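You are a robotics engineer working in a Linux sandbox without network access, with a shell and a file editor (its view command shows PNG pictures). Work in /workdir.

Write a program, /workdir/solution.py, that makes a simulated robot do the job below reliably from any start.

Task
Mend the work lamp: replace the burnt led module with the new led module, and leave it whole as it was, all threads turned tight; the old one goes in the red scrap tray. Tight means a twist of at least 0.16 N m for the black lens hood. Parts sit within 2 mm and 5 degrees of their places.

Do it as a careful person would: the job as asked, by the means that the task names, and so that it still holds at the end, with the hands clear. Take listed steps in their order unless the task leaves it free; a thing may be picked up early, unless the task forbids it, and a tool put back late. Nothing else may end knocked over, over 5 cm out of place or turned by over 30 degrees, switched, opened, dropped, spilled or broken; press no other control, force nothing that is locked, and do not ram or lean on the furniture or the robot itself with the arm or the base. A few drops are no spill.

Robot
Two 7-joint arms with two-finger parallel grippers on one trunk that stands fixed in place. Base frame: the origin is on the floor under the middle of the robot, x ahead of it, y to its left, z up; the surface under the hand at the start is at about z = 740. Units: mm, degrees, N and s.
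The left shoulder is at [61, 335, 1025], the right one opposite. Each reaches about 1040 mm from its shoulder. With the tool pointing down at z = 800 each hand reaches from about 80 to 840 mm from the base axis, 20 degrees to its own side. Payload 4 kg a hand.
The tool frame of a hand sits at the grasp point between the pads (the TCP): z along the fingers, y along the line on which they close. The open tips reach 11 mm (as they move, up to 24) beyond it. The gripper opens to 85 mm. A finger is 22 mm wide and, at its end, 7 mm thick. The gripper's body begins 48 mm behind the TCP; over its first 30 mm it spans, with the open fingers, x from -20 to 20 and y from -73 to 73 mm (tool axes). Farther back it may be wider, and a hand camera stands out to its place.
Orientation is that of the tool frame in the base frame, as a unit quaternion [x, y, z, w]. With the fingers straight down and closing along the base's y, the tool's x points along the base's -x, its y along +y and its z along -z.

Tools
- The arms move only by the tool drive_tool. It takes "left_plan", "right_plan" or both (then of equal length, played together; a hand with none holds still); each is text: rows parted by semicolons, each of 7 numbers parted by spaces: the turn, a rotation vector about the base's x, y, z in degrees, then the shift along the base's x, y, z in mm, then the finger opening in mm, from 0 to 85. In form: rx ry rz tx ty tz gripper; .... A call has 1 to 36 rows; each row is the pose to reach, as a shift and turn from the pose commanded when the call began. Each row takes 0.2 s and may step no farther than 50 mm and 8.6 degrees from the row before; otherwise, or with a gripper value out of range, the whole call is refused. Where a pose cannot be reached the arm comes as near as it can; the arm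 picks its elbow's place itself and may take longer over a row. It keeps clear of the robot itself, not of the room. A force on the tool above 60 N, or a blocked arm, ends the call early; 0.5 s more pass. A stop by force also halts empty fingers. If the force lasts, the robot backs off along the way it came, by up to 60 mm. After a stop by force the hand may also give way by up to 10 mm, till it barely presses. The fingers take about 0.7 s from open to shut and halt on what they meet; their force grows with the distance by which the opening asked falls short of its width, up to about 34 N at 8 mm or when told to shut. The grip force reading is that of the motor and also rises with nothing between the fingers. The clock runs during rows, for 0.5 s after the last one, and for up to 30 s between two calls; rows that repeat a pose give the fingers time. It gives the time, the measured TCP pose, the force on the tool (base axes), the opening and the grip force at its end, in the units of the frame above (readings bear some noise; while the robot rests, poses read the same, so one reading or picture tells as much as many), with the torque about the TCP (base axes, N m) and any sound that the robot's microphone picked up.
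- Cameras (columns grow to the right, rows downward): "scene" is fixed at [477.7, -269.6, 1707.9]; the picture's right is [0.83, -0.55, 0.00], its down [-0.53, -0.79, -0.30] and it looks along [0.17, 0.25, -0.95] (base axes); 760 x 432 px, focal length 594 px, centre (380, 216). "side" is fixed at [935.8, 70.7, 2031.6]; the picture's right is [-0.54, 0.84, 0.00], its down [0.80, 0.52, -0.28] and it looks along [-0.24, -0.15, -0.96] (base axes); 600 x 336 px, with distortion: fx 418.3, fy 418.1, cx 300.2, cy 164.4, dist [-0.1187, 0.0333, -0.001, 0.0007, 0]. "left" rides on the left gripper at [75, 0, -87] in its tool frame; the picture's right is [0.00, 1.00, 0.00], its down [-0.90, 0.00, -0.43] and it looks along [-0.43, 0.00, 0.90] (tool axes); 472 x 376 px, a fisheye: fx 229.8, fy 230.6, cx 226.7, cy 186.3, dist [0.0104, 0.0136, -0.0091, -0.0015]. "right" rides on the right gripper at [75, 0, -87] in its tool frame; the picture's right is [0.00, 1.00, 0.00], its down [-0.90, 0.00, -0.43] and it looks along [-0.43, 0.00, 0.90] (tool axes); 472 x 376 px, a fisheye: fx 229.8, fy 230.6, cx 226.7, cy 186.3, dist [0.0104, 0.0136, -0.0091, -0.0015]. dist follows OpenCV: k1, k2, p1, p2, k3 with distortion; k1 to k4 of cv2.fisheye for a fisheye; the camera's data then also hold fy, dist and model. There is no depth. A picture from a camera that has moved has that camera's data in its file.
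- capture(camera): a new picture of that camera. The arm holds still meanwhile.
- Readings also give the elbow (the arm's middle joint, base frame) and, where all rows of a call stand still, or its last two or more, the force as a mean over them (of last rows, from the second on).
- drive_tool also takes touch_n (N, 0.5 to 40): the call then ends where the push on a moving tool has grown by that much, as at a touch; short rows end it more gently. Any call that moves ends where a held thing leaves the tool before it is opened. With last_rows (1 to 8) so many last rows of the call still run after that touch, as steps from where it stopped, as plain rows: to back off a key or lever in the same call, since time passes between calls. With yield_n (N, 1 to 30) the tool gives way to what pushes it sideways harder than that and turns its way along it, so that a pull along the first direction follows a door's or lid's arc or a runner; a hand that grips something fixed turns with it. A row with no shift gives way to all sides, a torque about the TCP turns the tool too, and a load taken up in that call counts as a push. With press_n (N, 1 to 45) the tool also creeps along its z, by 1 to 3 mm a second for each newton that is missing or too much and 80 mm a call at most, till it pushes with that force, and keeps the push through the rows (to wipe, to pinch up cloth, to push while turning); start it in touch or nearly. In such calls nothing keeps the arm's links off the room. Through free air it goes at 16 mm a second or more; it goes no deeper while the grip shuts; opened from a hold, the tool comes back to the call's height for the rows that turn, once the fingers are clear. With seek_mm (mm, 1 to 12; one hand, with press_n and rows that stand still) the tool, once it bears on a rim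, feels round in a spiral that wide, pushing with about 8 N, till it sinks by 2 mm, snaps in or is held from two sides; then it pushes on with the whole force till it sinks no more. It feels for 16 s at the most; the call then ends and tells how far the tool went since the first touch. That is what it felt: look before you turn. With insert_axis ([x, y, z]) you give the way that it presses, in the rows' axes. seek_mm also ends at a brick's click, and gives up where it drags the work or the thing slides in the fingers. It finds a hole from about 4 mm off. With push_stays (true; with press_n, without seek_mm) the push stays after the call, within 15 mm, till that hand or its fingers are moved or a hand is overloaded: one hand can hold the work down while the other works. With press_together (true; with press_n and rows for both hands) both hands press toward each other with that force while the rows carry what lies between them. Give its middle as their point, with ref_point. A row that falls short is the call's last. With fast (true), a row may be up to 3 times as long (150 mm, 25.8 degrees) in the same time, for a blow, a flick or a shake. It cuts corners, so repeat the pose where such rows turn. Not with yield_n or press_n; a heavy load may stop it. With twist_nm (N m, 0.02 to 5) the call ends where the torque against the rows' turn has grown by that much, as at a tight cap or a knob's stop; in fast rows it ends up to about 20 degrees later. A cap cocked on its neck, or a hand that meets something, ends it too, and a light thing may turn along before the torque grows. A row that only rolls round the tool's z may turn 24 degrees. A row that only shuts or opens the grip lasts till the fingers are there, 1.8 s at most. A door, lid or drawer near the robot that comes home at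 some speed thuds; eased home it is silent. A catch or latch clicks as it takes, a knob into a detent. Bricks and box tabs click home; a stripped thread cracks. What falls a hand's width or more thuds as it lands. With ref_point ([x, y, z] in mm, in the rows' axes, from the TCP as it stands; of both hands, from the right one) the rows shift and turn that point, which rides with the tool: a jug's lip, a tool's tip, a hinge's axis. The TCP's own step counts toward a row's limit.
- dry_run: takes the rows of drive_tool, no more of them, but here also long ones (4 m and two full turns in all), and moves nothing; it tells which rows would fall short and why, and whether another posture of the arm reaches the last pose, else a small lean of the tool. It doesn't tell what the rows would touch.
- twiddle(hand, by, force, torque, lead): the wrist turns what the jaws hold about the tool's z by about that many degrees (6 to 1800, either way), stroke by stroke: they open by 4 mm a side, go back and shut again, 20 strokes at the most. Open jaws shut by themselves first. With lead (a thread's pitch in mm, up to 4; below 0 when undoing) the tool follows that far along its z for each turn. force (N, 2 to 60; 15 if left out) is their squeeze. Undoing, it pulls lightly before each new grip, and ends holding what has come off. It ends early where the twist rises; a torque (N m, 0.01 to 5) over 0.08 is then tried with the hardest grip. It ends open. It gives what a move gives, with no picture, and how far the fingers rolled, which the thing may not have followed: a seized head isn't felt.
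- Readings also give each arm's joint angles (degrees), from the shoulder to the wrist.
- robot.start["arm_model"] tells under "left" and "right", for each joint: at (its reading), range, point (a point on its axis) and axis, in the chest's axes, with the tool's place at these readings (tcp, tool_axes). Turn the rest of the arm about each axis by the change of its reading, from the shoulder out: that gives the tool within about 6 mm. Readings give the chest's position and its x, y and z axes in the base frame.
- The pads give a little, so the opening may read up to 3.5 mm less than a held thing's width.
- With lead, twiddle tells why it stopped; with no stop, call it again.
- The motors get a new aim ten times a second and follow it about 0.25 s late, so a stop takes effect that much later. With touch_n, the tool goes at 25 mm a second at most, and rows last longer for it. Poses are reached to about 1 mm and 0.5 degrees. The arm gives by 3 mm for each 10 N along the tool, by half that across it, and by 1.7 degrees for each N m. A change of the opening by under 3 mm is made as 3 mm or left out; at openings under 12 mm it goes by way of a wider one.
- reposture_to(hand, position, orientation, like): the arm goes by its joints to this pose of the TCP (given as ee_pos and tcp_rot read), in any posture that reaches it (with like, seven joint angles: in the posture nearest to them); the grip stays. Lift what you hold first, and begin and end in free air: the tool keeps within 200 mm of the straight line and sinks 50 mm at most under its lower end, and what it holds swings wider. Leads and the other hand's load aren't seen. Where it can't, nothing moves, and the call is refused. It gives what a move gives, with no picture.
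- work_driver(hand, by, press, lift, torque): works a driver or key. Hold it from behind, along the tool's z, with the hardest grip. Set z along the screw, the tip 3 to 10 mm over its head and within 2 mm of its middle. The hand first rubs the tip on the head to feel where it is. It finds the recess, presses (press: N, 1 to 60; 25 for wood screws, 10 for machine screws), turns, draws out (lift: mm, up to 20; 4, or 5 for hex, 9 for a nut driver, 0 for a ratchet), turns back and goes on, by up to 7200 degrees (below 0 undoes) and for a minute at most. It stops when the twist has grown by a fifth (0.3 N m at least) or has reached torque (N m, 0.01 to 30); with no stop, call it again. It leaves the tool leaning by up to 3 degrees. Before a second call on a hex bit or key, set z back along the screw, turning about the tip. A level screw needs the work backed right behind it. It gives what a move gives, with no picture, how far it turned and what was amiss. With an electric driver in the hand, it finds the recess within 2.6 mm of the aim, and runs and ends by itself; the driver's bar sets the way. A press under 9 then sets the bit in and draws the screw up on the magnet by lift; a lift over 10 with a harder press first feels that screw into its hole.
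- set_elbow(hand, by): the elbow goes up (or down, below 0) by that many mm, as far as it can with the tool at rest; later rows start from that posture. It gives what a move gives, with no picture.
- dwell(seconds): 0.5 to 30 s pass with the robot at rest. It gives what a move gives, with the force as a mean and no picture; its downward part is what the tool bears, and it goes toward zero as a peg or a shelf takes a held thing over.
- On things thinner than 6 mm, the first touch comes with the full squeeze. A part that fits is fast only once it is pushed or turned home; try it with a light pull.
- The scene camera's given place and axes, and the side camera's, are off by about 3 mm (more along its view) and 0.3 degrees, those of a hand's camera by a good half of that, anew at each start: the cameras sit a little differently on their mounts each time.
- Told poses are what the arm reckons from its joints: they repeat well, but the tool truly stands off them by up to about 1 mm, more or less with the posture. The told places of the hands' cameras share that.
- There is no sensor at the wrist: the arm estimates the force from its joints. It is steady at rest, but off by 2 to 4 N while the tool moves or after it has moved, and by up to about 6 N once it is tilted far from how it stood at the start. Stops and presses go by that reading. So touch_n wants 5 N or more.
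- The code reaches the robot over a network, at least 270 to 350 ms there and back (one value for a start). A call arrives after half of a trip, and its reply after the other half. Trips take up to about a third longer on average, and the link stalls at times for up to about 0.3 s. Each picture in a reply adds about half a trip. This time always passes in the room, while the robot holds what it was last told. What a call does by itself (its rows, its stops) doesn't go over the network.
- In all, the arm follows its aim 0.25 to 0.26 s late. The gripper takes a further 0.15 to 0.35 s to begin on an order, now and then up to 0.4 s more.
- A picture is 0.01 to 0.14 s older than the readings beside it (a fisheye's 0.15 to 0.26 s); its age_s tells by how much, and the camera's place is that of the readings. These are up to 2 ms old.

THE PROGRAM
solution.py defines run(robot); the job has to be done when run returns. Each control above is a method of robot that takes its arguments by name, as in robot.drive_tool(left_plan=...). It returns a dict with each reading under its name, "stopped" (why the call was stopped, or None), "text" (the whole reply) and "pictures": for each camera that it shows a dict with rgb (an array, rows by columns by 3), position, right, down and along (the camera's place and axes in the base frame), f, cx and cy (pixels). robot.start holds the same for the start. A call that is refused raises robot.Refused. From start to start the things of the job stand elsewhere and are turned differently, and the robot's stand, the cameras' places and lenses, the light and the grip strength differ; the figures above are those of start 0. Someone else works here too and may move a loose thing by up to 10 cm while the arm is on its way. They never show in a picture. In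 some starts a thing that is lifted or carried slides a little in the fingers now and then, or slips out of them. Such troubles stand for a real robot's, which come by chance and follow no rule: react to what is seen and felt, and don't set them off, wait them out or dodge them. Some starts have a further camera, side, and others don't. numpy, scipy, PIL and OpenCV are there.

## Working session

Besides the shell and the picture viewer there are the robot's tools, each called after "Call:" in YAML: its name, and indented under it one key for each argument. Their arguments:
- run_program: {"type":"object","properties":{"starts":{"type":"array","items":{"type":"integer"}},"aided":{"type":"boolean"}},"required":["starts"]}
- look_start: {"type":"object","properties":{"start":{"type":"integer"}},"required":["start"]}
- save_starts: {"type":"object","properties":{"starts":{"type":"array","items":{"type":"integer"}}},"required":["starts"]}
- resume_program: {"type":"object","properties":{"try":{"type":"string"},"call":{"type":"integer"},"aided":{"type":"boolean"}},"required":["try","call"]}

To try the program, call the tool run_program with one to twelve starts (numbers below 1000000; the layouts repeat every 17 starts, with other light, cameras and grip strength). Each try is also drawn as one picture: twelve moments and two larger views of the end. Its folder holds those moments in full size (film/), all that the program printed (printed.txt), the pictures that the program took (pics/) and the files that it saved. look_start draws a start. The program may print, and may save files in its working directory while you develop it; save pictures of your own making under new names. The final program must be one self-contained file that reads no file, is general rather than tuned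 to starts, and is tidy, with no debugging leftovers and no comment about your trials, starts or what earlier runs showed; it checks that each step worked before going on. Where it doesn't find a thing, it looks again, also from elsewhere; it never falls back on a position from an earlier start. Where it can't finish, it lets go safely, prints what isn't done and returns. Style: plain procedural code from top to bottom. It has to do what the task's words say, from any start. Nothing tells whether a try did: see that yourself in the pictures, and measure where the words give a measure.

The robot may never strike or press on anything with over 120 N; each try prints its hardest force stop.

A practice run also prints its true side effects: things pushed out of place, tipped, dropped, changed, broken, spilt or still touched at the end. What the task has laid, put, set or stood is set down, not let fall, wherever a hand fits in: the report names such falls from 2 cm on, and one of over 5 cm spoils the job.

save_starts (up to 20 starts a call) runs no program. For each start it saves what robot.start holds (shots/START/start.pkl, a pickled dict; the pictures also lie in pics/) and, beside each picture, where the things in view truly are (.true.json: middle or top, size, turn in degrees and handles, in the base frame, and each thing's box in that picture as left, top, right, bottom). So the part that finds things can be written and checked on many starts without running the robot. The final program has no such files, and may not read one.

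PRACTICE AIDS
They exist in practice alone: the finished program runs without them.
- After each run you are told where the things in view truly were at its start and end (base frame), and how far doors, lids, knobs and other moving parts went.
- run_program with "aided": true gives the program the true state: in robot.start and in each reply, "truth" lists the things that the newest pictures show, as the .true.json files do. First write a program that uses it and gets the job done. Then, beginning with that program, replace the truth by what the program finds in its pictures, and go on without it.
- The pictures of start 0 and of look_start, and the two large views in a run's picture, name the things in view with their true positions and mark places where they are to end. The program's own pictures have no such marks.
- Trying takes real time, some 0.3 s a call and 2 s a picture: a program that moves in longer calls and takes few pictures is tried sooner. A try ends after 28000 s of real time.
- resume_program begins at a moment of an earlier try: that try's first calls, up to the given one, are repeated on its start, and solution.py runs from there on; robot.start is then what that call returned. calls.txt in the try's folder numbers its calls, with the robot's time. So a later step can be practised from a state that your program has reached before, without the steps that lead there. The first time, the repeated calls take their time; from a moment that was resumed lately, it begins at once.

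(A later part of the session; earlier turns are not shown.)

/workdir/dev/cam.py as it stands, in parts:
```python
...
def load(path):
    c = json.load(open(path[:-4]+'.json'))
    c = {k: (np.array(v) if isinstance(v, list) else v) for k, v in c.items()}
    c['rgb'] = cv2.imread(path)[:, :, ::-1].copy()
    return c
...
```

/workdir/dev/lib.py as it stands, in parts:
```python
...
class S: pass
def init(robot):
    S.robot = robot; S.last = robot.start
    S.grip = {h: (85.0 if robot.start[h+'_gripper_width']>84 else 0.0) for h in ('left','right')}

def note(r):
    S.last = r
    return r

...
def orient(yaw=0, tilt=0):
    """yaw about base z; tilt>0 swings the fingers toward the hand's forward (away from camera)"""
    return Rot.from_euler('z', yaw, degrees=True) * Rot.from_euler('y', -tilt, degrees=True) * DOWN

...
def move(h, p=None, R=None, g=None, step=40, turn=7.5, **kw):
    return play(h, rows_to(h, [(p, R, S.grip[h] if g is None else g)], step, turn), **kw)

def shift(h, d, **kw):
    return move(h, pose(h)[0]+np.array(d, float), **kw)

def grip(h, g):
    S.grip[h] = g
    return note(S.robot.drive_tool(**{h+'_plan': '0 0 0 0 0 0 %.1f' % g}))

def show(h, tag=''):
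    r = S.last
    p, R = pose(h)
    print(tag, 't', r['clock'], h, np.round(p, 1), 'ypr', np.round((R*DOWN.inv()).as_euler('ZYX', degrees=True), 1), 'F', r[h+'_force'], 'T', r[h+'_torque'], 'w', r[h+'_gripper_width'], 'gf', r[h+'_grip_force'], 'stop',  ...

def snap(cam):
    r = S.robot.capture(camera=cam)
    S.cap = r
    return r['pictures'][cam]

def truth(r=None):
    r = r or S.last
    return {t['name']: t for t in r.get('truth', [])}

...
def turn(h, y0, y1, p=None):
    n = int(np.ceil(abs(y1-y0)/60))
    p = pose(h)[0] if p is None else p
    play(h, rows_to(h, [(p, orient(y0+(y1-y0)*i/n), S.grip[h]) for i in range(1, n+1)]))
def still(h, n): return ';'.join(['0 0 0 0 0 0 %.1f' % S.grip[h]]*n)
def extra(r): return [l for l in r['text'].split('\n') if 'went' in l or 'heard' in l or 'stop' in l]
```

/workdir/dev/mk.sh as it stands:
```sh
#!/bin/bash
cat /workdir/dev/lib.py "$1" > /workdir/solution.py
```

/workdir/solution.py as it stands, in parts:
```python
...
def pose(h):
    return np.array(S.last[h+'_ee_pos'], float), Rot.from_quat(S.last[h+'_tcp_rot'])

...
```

View /workdir/dev/m.png

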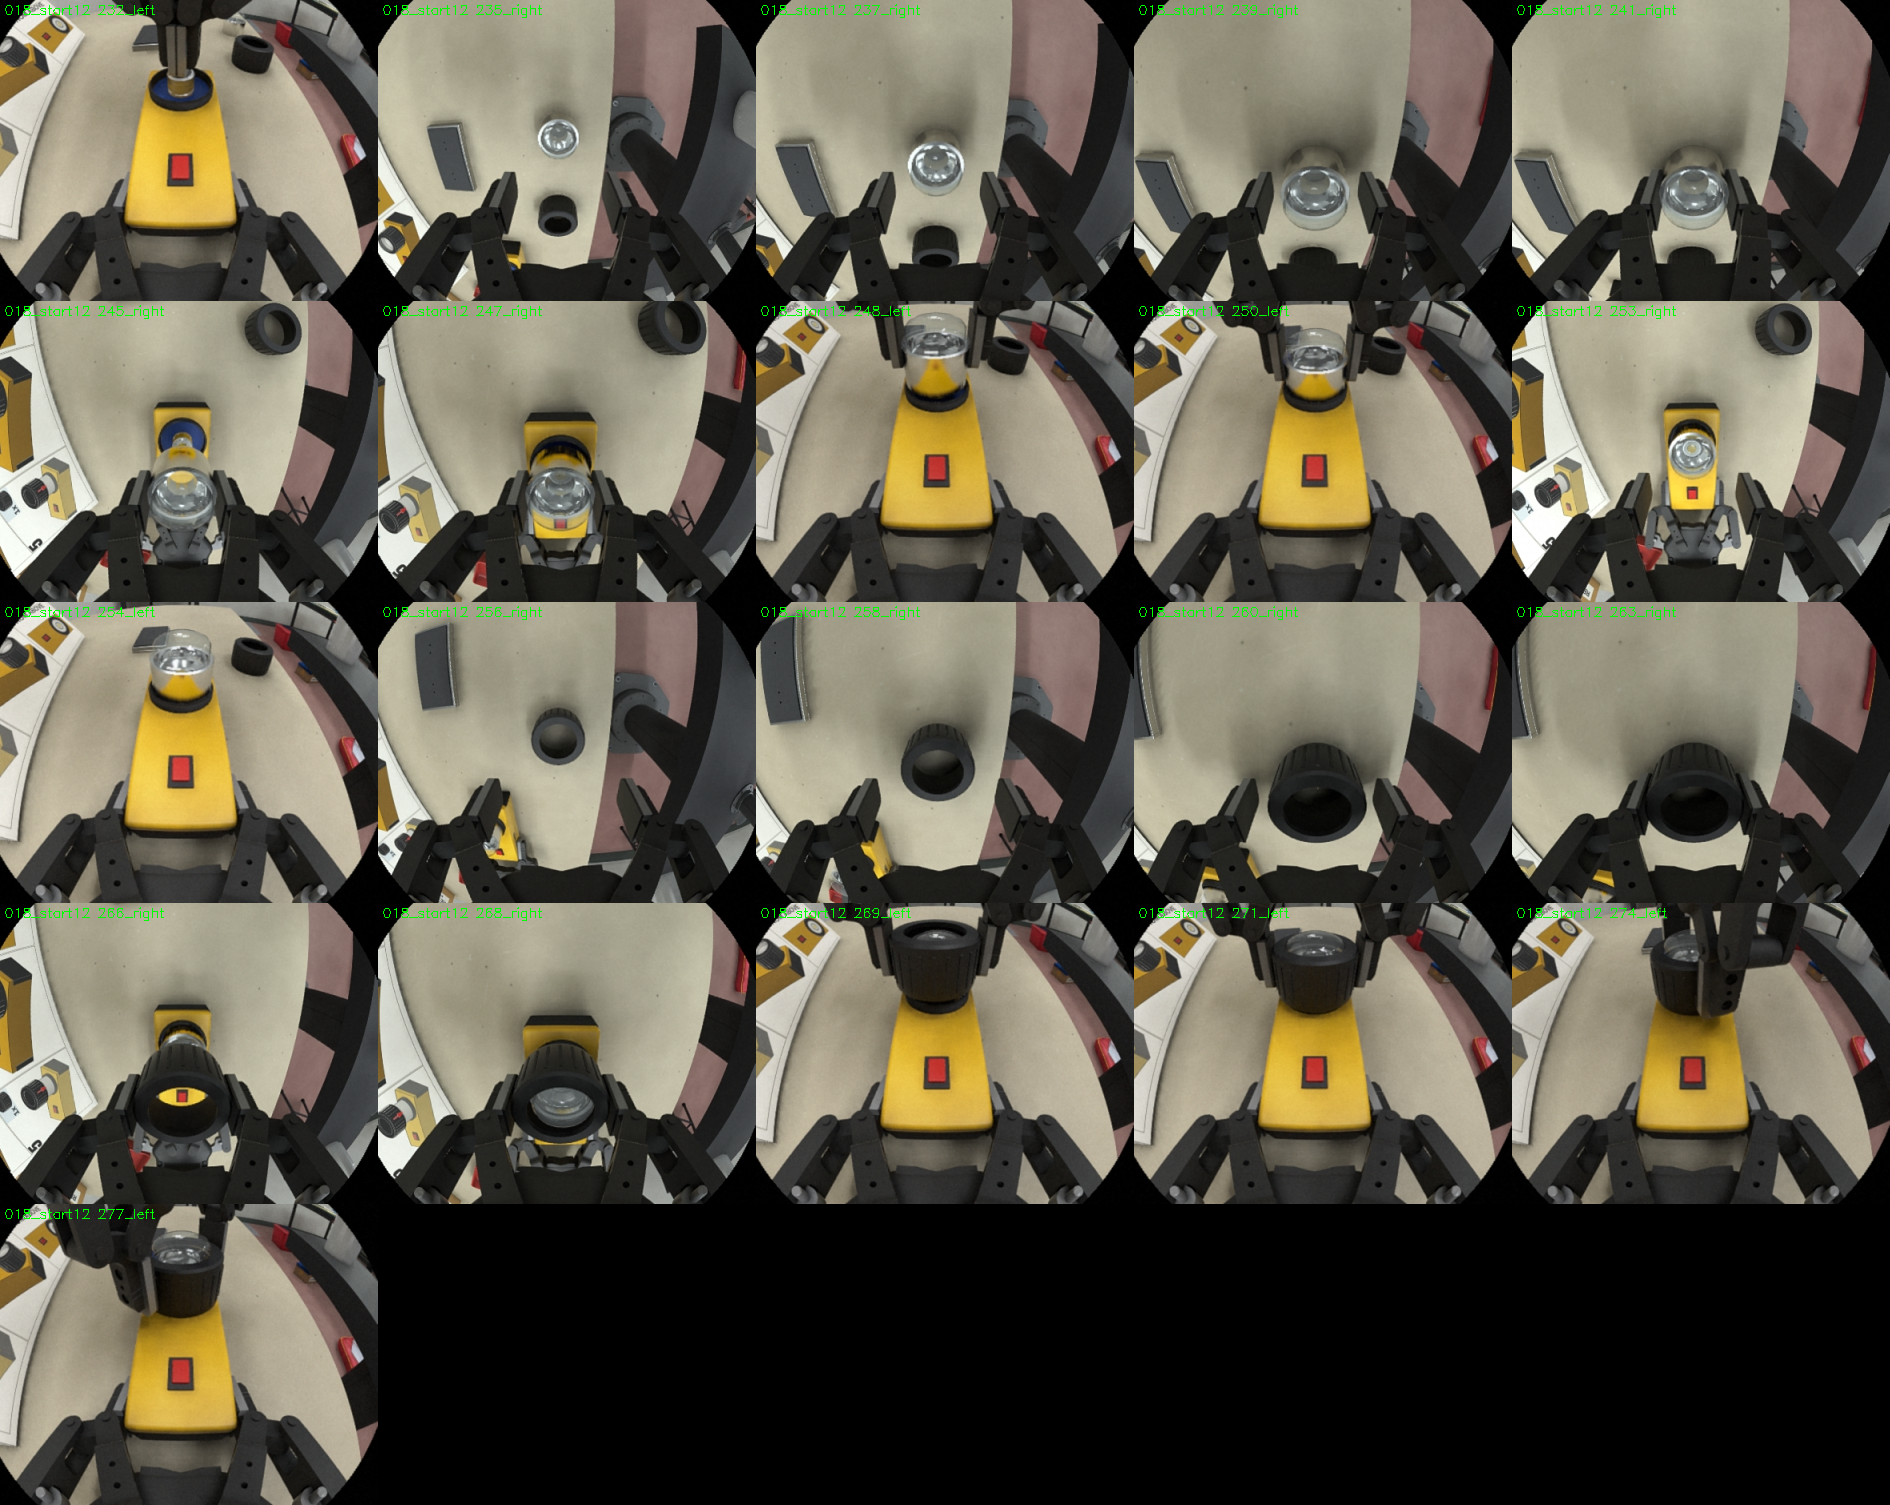

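```bash
cd /workdir; cat > dev/e14.py <<'E'
def tr(*names):
    snap('left'); T = truth(S.cap); print('   ', [(n[:9], T[n]['centre'], T[n]['yaw'], T[n]['tilt']) for n in names if n in T]); return T
def run(robot):
    init(robot); S.grip['right'] = 0; S.grip['left'] = 0
    turn('right', 78, 258)
    move('right', [502.3, -34.5, 826], orient(258)); show('right'); T = tr('new led module')
    r = note(robot.drive_tool(right_plan=still('right', 2), press_n=14, seek_mm=2)); print(extra(r)); show('right'); tr('new led module', 'yellow lamp body')
    grip('right', 28); shift('right', [0, 0, 25]); grip('right', 0); show('right')
    shift('right', [0, 0, -12])
    r = note(robot.drive_tool(right_plan=still('right', 8), press_n=30)); print(extra(r)); show('right'); tr('new led module')
    shift('right', [0, 0, 30]); snap('right')
E
dev/mk.sh dev/e14.py
```

```text
(no output)
```

Call:
resume_program:
  try: "015_start12"
  call: 186
  aided: true

```text
start 12: the program ran to its end; ended at 388 s after 14 calls; force stops 0; side effects: hl body is still touched; picture: runs/019_start12/film.png
truly, at the start (base frame, mm): yellow lamp body middle [501.0, -2.0, 765.0], turned -91.0 degrees; reflector middle [500.0, -36.0, 797.0], turned -91.0 degrees; lens middle [500.0, -36.0, 818.0], turned -91.0 degrees; new led module middle [480.0, -205.0, 750.0], turned -57.0 degrees; black lens hood middle [500.0, -36.0, 801.0], turned -91.0 degrees; burnt led module middle [500.0, -36.0, 788.0], turned -91.0 degrees; scrap tray top [624.0, 236.0, 744.0], turned -115.0 degrees; red scrap tray middle [624.0, 236.0, 754.0], turned -115.0 degrees; work lamp leaflet middle [779.0, -95.0, 873.0], turned -78.0 degrees
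truly, at the end (base frame, mm): yellow lamp body middle [502.0, 1.0, 765.0], turned -90.0 degrees; reflector middle [399.0, -290.0, 755.0], turned -91.0 degrees; lens middle [399.0, -290.0, 776.0], turned -91.0 degrees; new led module middle [502.0, -33.0, 788.0], turned 90.0 degrees; black lens hood middle [401.0, -159.0, 758.0], turned 90.0 degrees; burnt led module middle [623.0, 253.0, 754.0], turned 1.0 degrees; scrap tray top [624.0, 236.0, 744.0], turned -115.0 degrees; red scrap tray middle [624.0, 236.0, 754.0], turned -115.0 degrees; work lamp leaflet middle [779.0, -95.0, 873.0], turned -78.0 degrees
 t 370.4 right [502.7 -34.  827. ] ypr [-102.1   -0.     0.4] F [2.5, 0.5, 0.5] T [0.18, 0.2, -0.18] w 19.5 gf 30.7 stop None
    [('new led m', [503.0, -34.0, 800.0], 90.0, 1)]
['the right tool went since the first touch: [-2.4, 0.8, -5.5]', 'heard: snap', 'stopped in row 2 (right hand): it sank and bears again, or is held from two sides; the commanded pose is now the measured one']
 t 378.4 right [500.8 -32.9 815.7] ypr [-102.3   -0.6    0.2] F [0.9, -0.7, 0.0] T [0.16, 0.02, -0.1] w 19.5 gf 31.1 stop stopped in row 2 (right hand): it sank and bears again, or is held from two sides; the commanded pose is now the measured one
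    [('new led m', [501.0, -33.0, 789.0], 90.0, 5), ('yellow la', [502.0, 0.0, 765.0], -90.0, 0)]
 t 382.9 right [501.2 -32.8 841.2] ypr [-102.3   -0.5    0.3] F [1.4, 0.6, -0.3] T [0.2, 0.27, -0.06] w 0.0 gf 25.8 stop None
[]
 t 386.4 right [501.8 -33.6 824.8] ypr [-102.3   -0.5    0.8] F [-5.8, -5.3, 27.7] T [-0.26, 0.3, -0.03] w 0.0 gf 20.2 stop None
    [('new led m', [502.0, -33.0, 788.0], 90.0, 2)]
```

```bash
cd /workdir/dev; cat > p1.py <<'E'
import glob, json, collections, pickle, numpy as np, cv2
from cam import *
seen=collections.defaultdict(set)
for f in glob.glob('../shots/*/pics/*.true.json'):
    for t in json.load(open(f))['things']:
        seen[t['name']].add((tuple(t['size']), tuple(t.get('foot_top_z',()))))
for k,v in seen.items(): print(k,v)
rows=[]
for s in (0,2,5,6,9,11,20,33):
    d=pickle.load(open(f'../shots/{s}/start.pkl','rb')); row=[]
    print(s,d['chest position'],d['left_ee_pos'],d['right_ee_pos'],d['right_joint angles'], list(d['pictures']))
    c=d['pictures']['left']; im=cv2.GaussianBlur(c['rgb'].astype(np.float32),(0,0),.8)+6
    L=np.log(im); a=L[...,0]-L[...,1]; b=L[...,1]-L[...,2]
    m=(im.mean(2)>90)&(b>0.04)&(b<.4)&(abs(a)<.15)
    a0,b0=np.median(a[m]),np.median(b[m]); print(a0,b0,np.median(im[m],0))
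    v=lambda x,k: cv2.cvtColor(np.clip(128+x*k,0,255).astype(np.uint8),cv2.COLOR_GRAY2BGR)
    rows.append(np.hstack([c['rgb'][...,::-1],v(a-a0,900),v(b-b0,700)]))
cv2.imwrite('m.png',cv2.resize(np.hstack([np.vstack(rows[:4]),np.vstack(rows[4:])]),None,fx=.7,fy=.7,interpolation=cv2.INTER_AREA))
E
python p1.py
```

```text
yellow lamp body {((134.0, 58.0, 50.0), (740.0, 790.0))}
reflector {((44.0, 44.0, 30.0), (782.0, 812.0))}
lens {((44.0, 44.0, 25.0), (806.0, 831.0))}
new led module {((20.0, 20.0, 25.0), (740.0, 760.0))}
black lens hood {((58.0, 58.0, 37.0), (782.0, 819.0))}
burnt led module {((20.0, 20.0, 25.0), (776.0, 801.0))}
scrap tray {((108.0, 78.0), ())}
red scrap tray {((120.0, 90.0, 28.0), (740.0, 768.0))}
work lamp leaflet {((420.0, 193.0, 265.0), (740.0, 1005.0))}
returns carton {((220.0, 150.0, 110.0), (740.0, 850.0))}
0 [-0.2, 0.1, 1024.9] [443.3, 122.1, 1081.4] [540.2, -385.0, 993.0] [32.4, 39.5, 71.2, 84.1, -37.4, 82.8, -140.7] ['scene', 'right', 'left', 'side']
0.018620491 0.088618755 [212.31012 208.40233 190.5263 ]
2 [0.2, -0.2, 1024.9] [534.0, 98.8, 995.7] [475.7, -262.2, 1081.9] [-35.4, 34.0, -79.7, 80.7, 33.4, 92.0, 139.2] ['scene', 'right', 'left', 'side']
-0.029020071 0.07578969 [185.8952  191.3175  177.08493]
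5 [-0.1, -0.1, 1024.9] [473.3, 267.4, 1064.3] [441.4, -130.3, 1099.6] [2.9, 19.7, -36.3, 76.6, 11.6, 87.4, 141.8] ['scene', 'right', 'left', 'side']
0.04958868 0.10432291 [187.06276 178.15758 160.18263]
6 [-0.1, -0.0, 1024.8] [510.4, 186.1, 1001.6] [529.9, -335.2, 1015.0] [-37.6, 39.1, -68.4, 81.1, 36.2, 83.7, 150.1] ['scene', 'right', 'left', 'side']
0.13835669 0.17669916 [230.82544 200.82845 168.59985]
9 [0.0, 0.0, 1024.7] [465.0, 281.0, 1070.4] [427.3, -169.5, 1095.8] [-9.7, 17.2, -45.8, 82.4, 12.2, 85.6, 144.3] ['scene', 'right', 'left', 'side']
0.044095516 0.11405754 [199.99475 191.3311  170.71272]
11 [0.0, 0.1, 1024.7] [450.9, 304.1, 1075.7] [536.3, -83.2, 990.7] [13.1, 36.1, -26.7, 69.8, 15.7, 77.7, 141.5] ['scene', 'right', 'left', 'side']
0.048508644 0.100979805 [202.43326 192.97852 174.48825]
20 [0.1, 0.1, 1025.0] [455.9, 54.7, 1018.7] [558.9, -360.9, 1004.4] [25.9, 33.7, 51.7, 78.8, -26.3, 79.8, -154.4] ['scene', 'right', 'left', 'side']
0.028445005 0.09500289 [193.52747 188.55872 171.51268]
33 [0.1, -0.2, 1024.8] [441.5, 318.3, 1041.6] [443.0, -123.6, 1051.9] [2.6, 21.7, -37.5, 83.3, 13.2, 79.5, 139.5] ['scene', 'right', 'left', 'side']
0.02048254 0.082019806 [200.84976 196.48242 180.59148]
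```

View /workdir/dev/m.png

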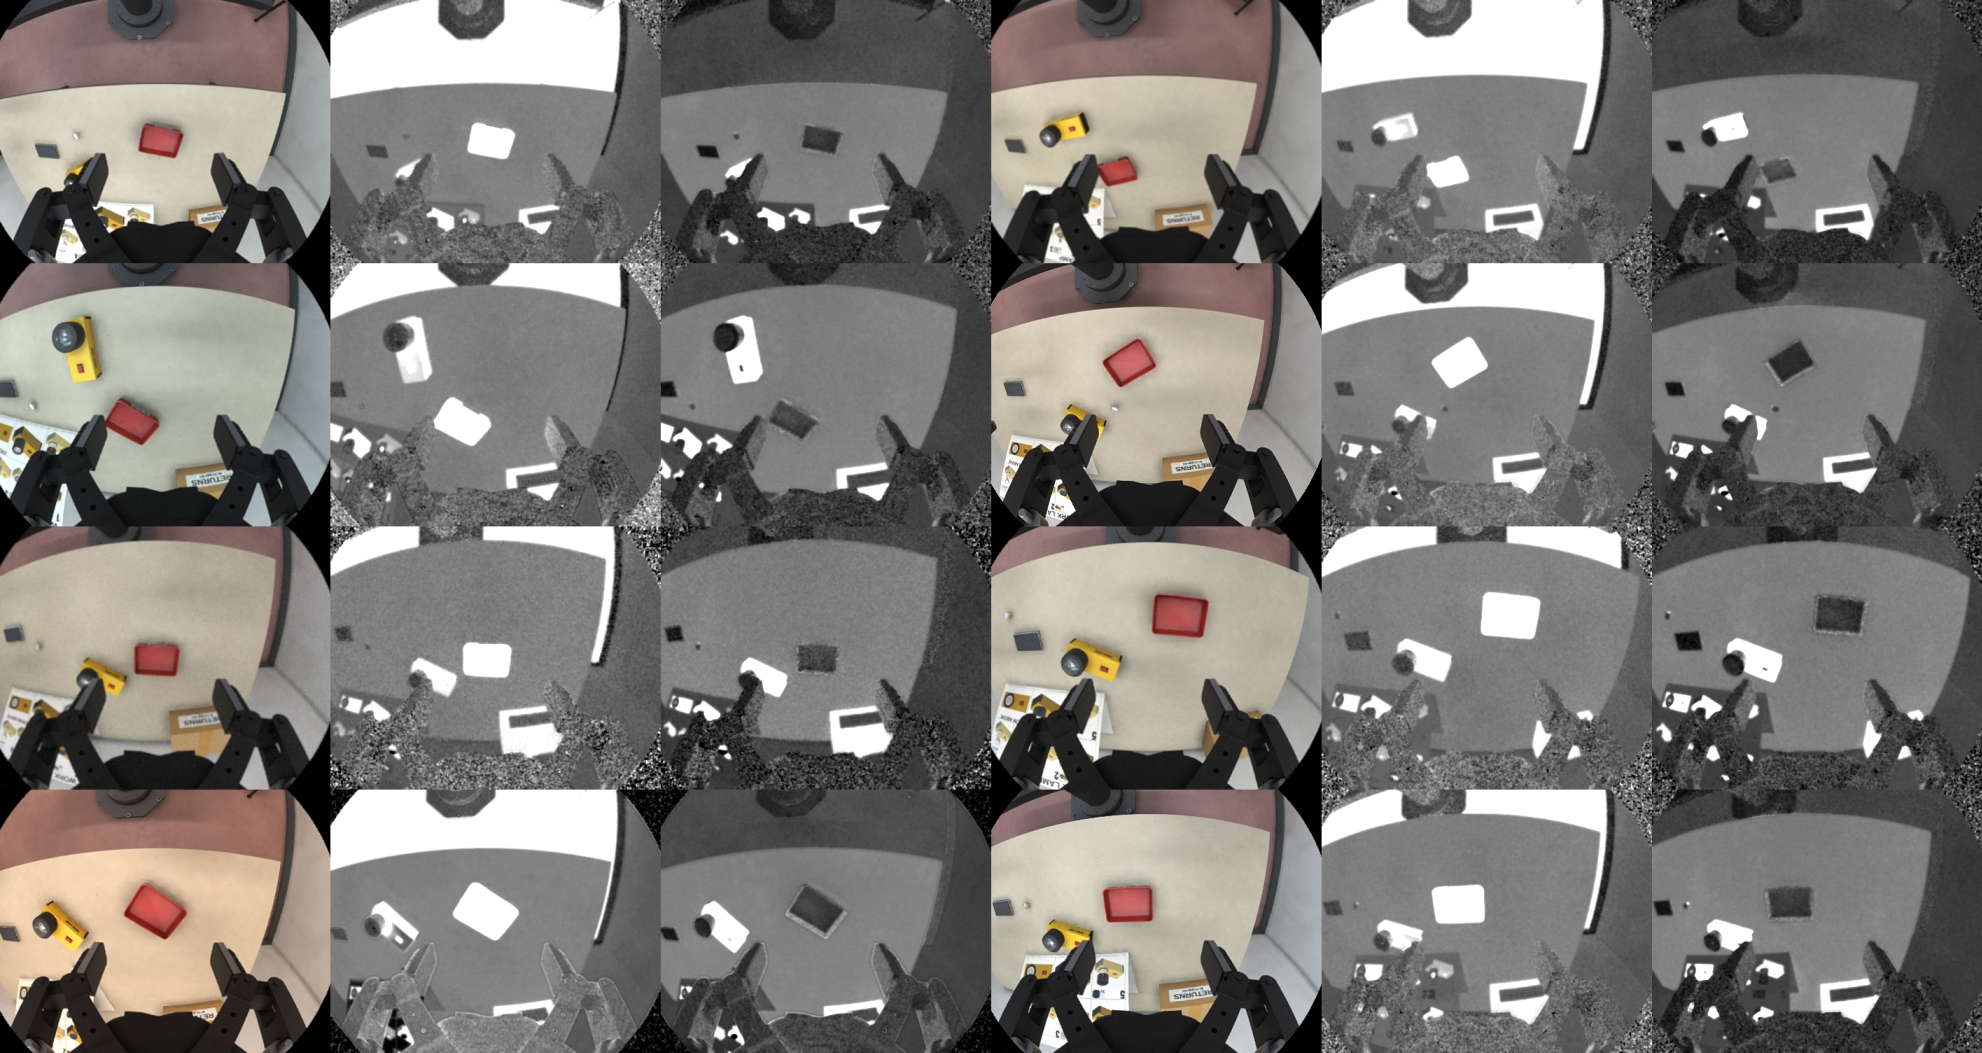

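```bash
mkdir -p /workdir/src; cd /workdir; cat > src/a_head.py <<'E'
"""Mend the work lamp: open it, swap its LED module, scrap the old one and close it tight.

The right hand works from above; the left one holds the lamp, pulls the old module and turns
the new one upright.  Everything is found with the two hand cameras.  Units: mm, degrees, N.
"""
import itertools
from types import SimpleNamespace

import cv2
import numpy as np
from scipy.ndimage import map_coordinates
from scipy.spatial.transform import Rotation

TABLE = 740.0
SHOULDER = {'left': np.array([61.0, 335.0, 1025.0]), 'right': np.array([61.0, -335.0, 1025.0])}
REST = {'left': (430, 400, 1010), 'right': (430, -400, 1010)}
LOOKOUTS = {'left': [(430, 400, 1010), (580, 130, 1010)], 'right': [(430, -400, 1010), (580, -140, 1010)]}
CAMERA = np.array([75.0, 0.0, -87.0])       # in the tool frame
WRIST = np.array([0.0, 0.0, -310.0])        # in the tool frame
REACH = 722.0                               # shoulder to wrist
TRAVEL = 890.0                              # height at which a hand clears everything on the table
DOWN = Rotation.from_quat([0, 1, 0, 0])
UP = np.array([0.0, 0.0, 1.0])

S = SimpleNamespace()                       # what the program knows at the moment


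class Trouble(Exception):
    """A step could not be done."""

E
cat > src/b_motion.py <<'E'

# ---------------------------------------------------------------- geometry

def unit(yaw):
    return np.array([np.cos(np.radians(yaw)), np.sin(np.radians(yaw)), 0.0])


def bearing(v):
    return float(np.degrees(np.arctan2(v[1], v[0])))


def wrap(angle, middle=0.0, period=360.0):
    return (angle - middle + period / 2) % period - period / 2 + middle


def at(p, z):
    return np.array([p[0], p[1], z], float)


def apart(p, q):
    return float(np.hypot(p[0] - q[0], p[1] - q[1]))


def placed(pose, points):
    """Points of a thing that stands at pose (x, y, yaw), in the base frame."""
    c, s, _ = unit(pose[2])
    return np.asarray(points, float) @ np.array([[c, s, 0], [-s, c, 0], [0, 0, 1]]) + at(pose, 0)


def attitude(yaw, tilt=0.0, side=0.0):
    """At yaw 0 the camera faces the robot; tilt leans the hand toward its camera, side across."""
    return Rotation.from_euler('ZYX', [yaw, -tilt, side], degrees=True) * DOWN


def easy_yaw(hand, p, yaw, period=360.0):
    """The equivalent of yaw that keeps the wrist farthest from the ends of its travel."""
    return wrap(yaw, bearing(at(p, 0) - SHOULDER[hand]) + 180, period)


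def stretch(hand, p, angles):
    return float(np.linalg.norm(p + attitude(*angles).apply(WRIST) - SHOULDER[hand]))


def leaning(hand, p, yaw):
    """Angles of a downward hand at p that leans toward its shoulder as far as reach demands."""
    across = np.radians(yaw - bearing(p - SHOULDER[hand]))
    for lean in range(0, 26, 2):
        angles = (yaw, lean * np.cos(across), -lean * np.sin(across))
        if stretch(hand, p, angles) < REACH:
            break
    return angles


# ---------------------------------------------------------------- moving

def tcp(hand):
    return np.array(S.reply[hand + '_ee_pos'], float)


def tool(hand):
    return Rotation.from_quat(S.reply[hand + '_tcp_rot'])


def width(hand):
    return S.reply[hand + '_gripper_width']


def call(control, **arguments):
    S.reply = getattr(S.robot, control)(**arguments)
    return S.reply


def take_bearings(hand):
    """Go on from the pose in which the hand really is."""
    S.aim[hand] = tcp(hand), tool(hand)
    if tool(hand).apply(UP)[2] < -0.995:
        roll = S.reply[hand + '_joint angles'][6] * (1 if hand == 'right' else -1)
        yaw, tilt, side = (tool(hand) * DOWN.inv()).as_euler('ZYX', degrees=True)
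        S.angles[hand] = np.array([wrap(yaw, bearing(tcp(hand) - SHOULDER[hand]) + 180 + roll), -tilt, side])


def drive(hand, p, angles=None, step=40.0, **options):
    """Move in a straight line; returns why the hand stopped short, or None."""
    p0, a0 = S.aim[hand][0], S.angles[hand]
    a1 = a0 if angles is None else np.append(angles, [0.0, 0.0])[:3]
    count = int(max(np.linalg.norm(p - p0) / step, np.abs(a1 - a0).sum() / 7.5)) + 1
    for first in range(0, count, 20):
        origin, turned = S.aim[hand]
        rows = []
        for share in np.arange(first + 1, min(first + 20, count) + 1) / count:
            S.angles[hand] = a0 + (a1 - a0) * share
            S.aim[hand] = p0 + (p - p0) * share, attitude(*S.angles[hand])
            turn = (S.aim[hand][1] * turned.inv()).as_rotvec(degrees=True)
            rows.append(' '.join('%.3f' % v for v in (*turn, *(S.aim[hand][0] - origin), S.opening[hand])))
        stopped = call('drive_tool', **{hand + '_plan': ';'.join(rows)}, **options)['stopped']
        if stopped:
            take_bearings(hand)
            return stopped
    return None


def move(hand, p, angles=None, opening=None, within=1.5, step=40.0):
    """Move through free air and make sure that the hand got there."""
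    p = np.array(p, float)
    angles = np.append(S.angles[hand] if angles is None else angles, [0.0, 0.0])[:3]
    if opening is not None:
        S.opening[hand] = opening
    for _ in range(5):
        stopped = drive(hand, p, angles, step)
        if stopped and 'left the tool' not in stopped:
            raise Trouble('the %s hand was stopped on its way: %s' % (hand, stopped))
        miss = np.linalg.norm(tcp(hand) - p)
        skew = np.degrees((tool(hand) * attitude(*angles).inv()).magnitude())
        if miss < within and skew < max(0.3, 0.5 * within):
            return
        take_bearings(hand)
    if miss > 4 or skew > 3:
        raise Trouble('the %s hand does not reach %s' % (hand, np.round(p)))


def stand(hand, rows=1, **options):
    """Rows that stand still, to grip or to press."""
    return call('drive_tool', **{hand + '_plan': ';'.join(['0 0 0 0 0 0 %.1f' % S.opening[hand]] * rows)}, **options)


def grip(hand, opening):
    S.opening[hand] = opening
    stand(hand)
    return width(hand)


def rise(hand, z=TRAVEL):
    if tcp(hand)[2] < z - 2:
        move(hand, at(S.aim[hand][0], z), within=3)


def travel(hand, p, angles=None, opening=None, within=1.5):
    """Up, across and down to p."""
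    rise(hand)
    if p[2] < TRAVEL - 2:
        move(hand, at(p, TRAVEL), angles, opening, within=3)
    move(hand, p, angles, opening, within)


def rest(hand):
    travel(hand, REST[hand], (90,), within=4)


def touch(hand, p, force=7.0):
    """Go slowly toward p; True if the hand met something on the way."""
    return drive(hand, np.array(p, float), step=4.0, touch_n=force) is not None


def begin(robot):
    S.robot, S.reply = robot, robot.start
    S.aim, S.angles, S.table_colour = {}, {}, {}
    S.opening = {'left': 85.0, 'right': 85.0}
    S.mount_error = {'left': np.zeros(3), 'right': np.zeros(3)}
    for hand in ('left', 'right'):
        take_bearings(hand)

E
cat > dev/c1.py <<'E'
def snap(h):
    r = S.robot.capture(camera=h); T.update({t['name']: t for t in r['truth']})
def run(robot):
    global T
    begin(robot); T = {t['name']: t for t in robot.start['truth']}
    np.set_printoptions(precision=0, suppress=True)
    for h in ('left', 'right'):
        rest(h); snap(h); print(h, S.reply[h+'_joint angles'])
    for h in ('left', 'right'):
        travel(h, LOOKOUTS[h][1], (90,)); snap(h); print(h, S.reply[h+'_joint angles']); rest(h)
    L = T['yellow lamp body']; c = at(L['centre'], 0); th = L['yaw']; m = at(T['new led module']['centre'], 0)
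    for h in ('right', 'left'):
        p = at(c-20*unit(th), 865)
        if stretch(h, p, (0,)) < REACH:
            for d in (180, 270, 360):
                y = easy_yaw(h, p, th+d)
                if abs(y-easy_yaw(h, p, 0)) < 1000 and abs(y-bearing(p-SHOULDER[h])-180) < 160:
                    travel(h, p, (y,)) if d == 180 else move(h, p, (y,)); snap(h); print(h, 'lamp', y, S.reply[h+'_joint angles'])
        if stretch(h, at(m, 850), (0,)) < REACH+40:
            y = bearing(m-SHOULDER[h])+150
            p = at(m, 850); travel(h, p, leaning(h, p, y), 50); snap(h)
            p = at(m+60*unit(y), 815); move(h, at(p, 860), leaning(h, p, y))
            if apart(p, c) > 120: move(h, p)
            snap(h); print(h, 'mod', y, S.reply[h+'_joint angles'])
        rest(h)
E
cat > dev/mk2.sh <<'E'
#!/bin/bash
cd /workdir; cat "$@" > solution.py
E
chmod +x dev/mk2.sh; dev/mk2.sh src/a_head.py src/b_motion.py dev/c1.py
python - <<'E'
import sys; sys.path.insert(0,'/workdir')
from solution import *
p=np.array([770,-78,800.])
for y in (30,120,210,300):
    a=leaning('right',p,y); print(a, attitude(*a).apply(WRIST).round(), stretch('right',p,a))
E
```

```text
(30, np.float64(7.876629210138311), np.float64(-1.3995400265787101)) [-41. -15. 307.] 715.713426671076
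(120, np.float64(-1.3995400265787108), np.float64(-7.876629210138311)) [-41. -15. 307.] 715.7134467618502
(210, np.float64(-7.876629210138311), np.float64(1.3995400265787103)) [-41. -15. 307.] 715.713426671076
(300, np.float64(1.39954002657871), np.float64(7.876629210138311)) [-41. -15. 307.] 715.7134467618502
```

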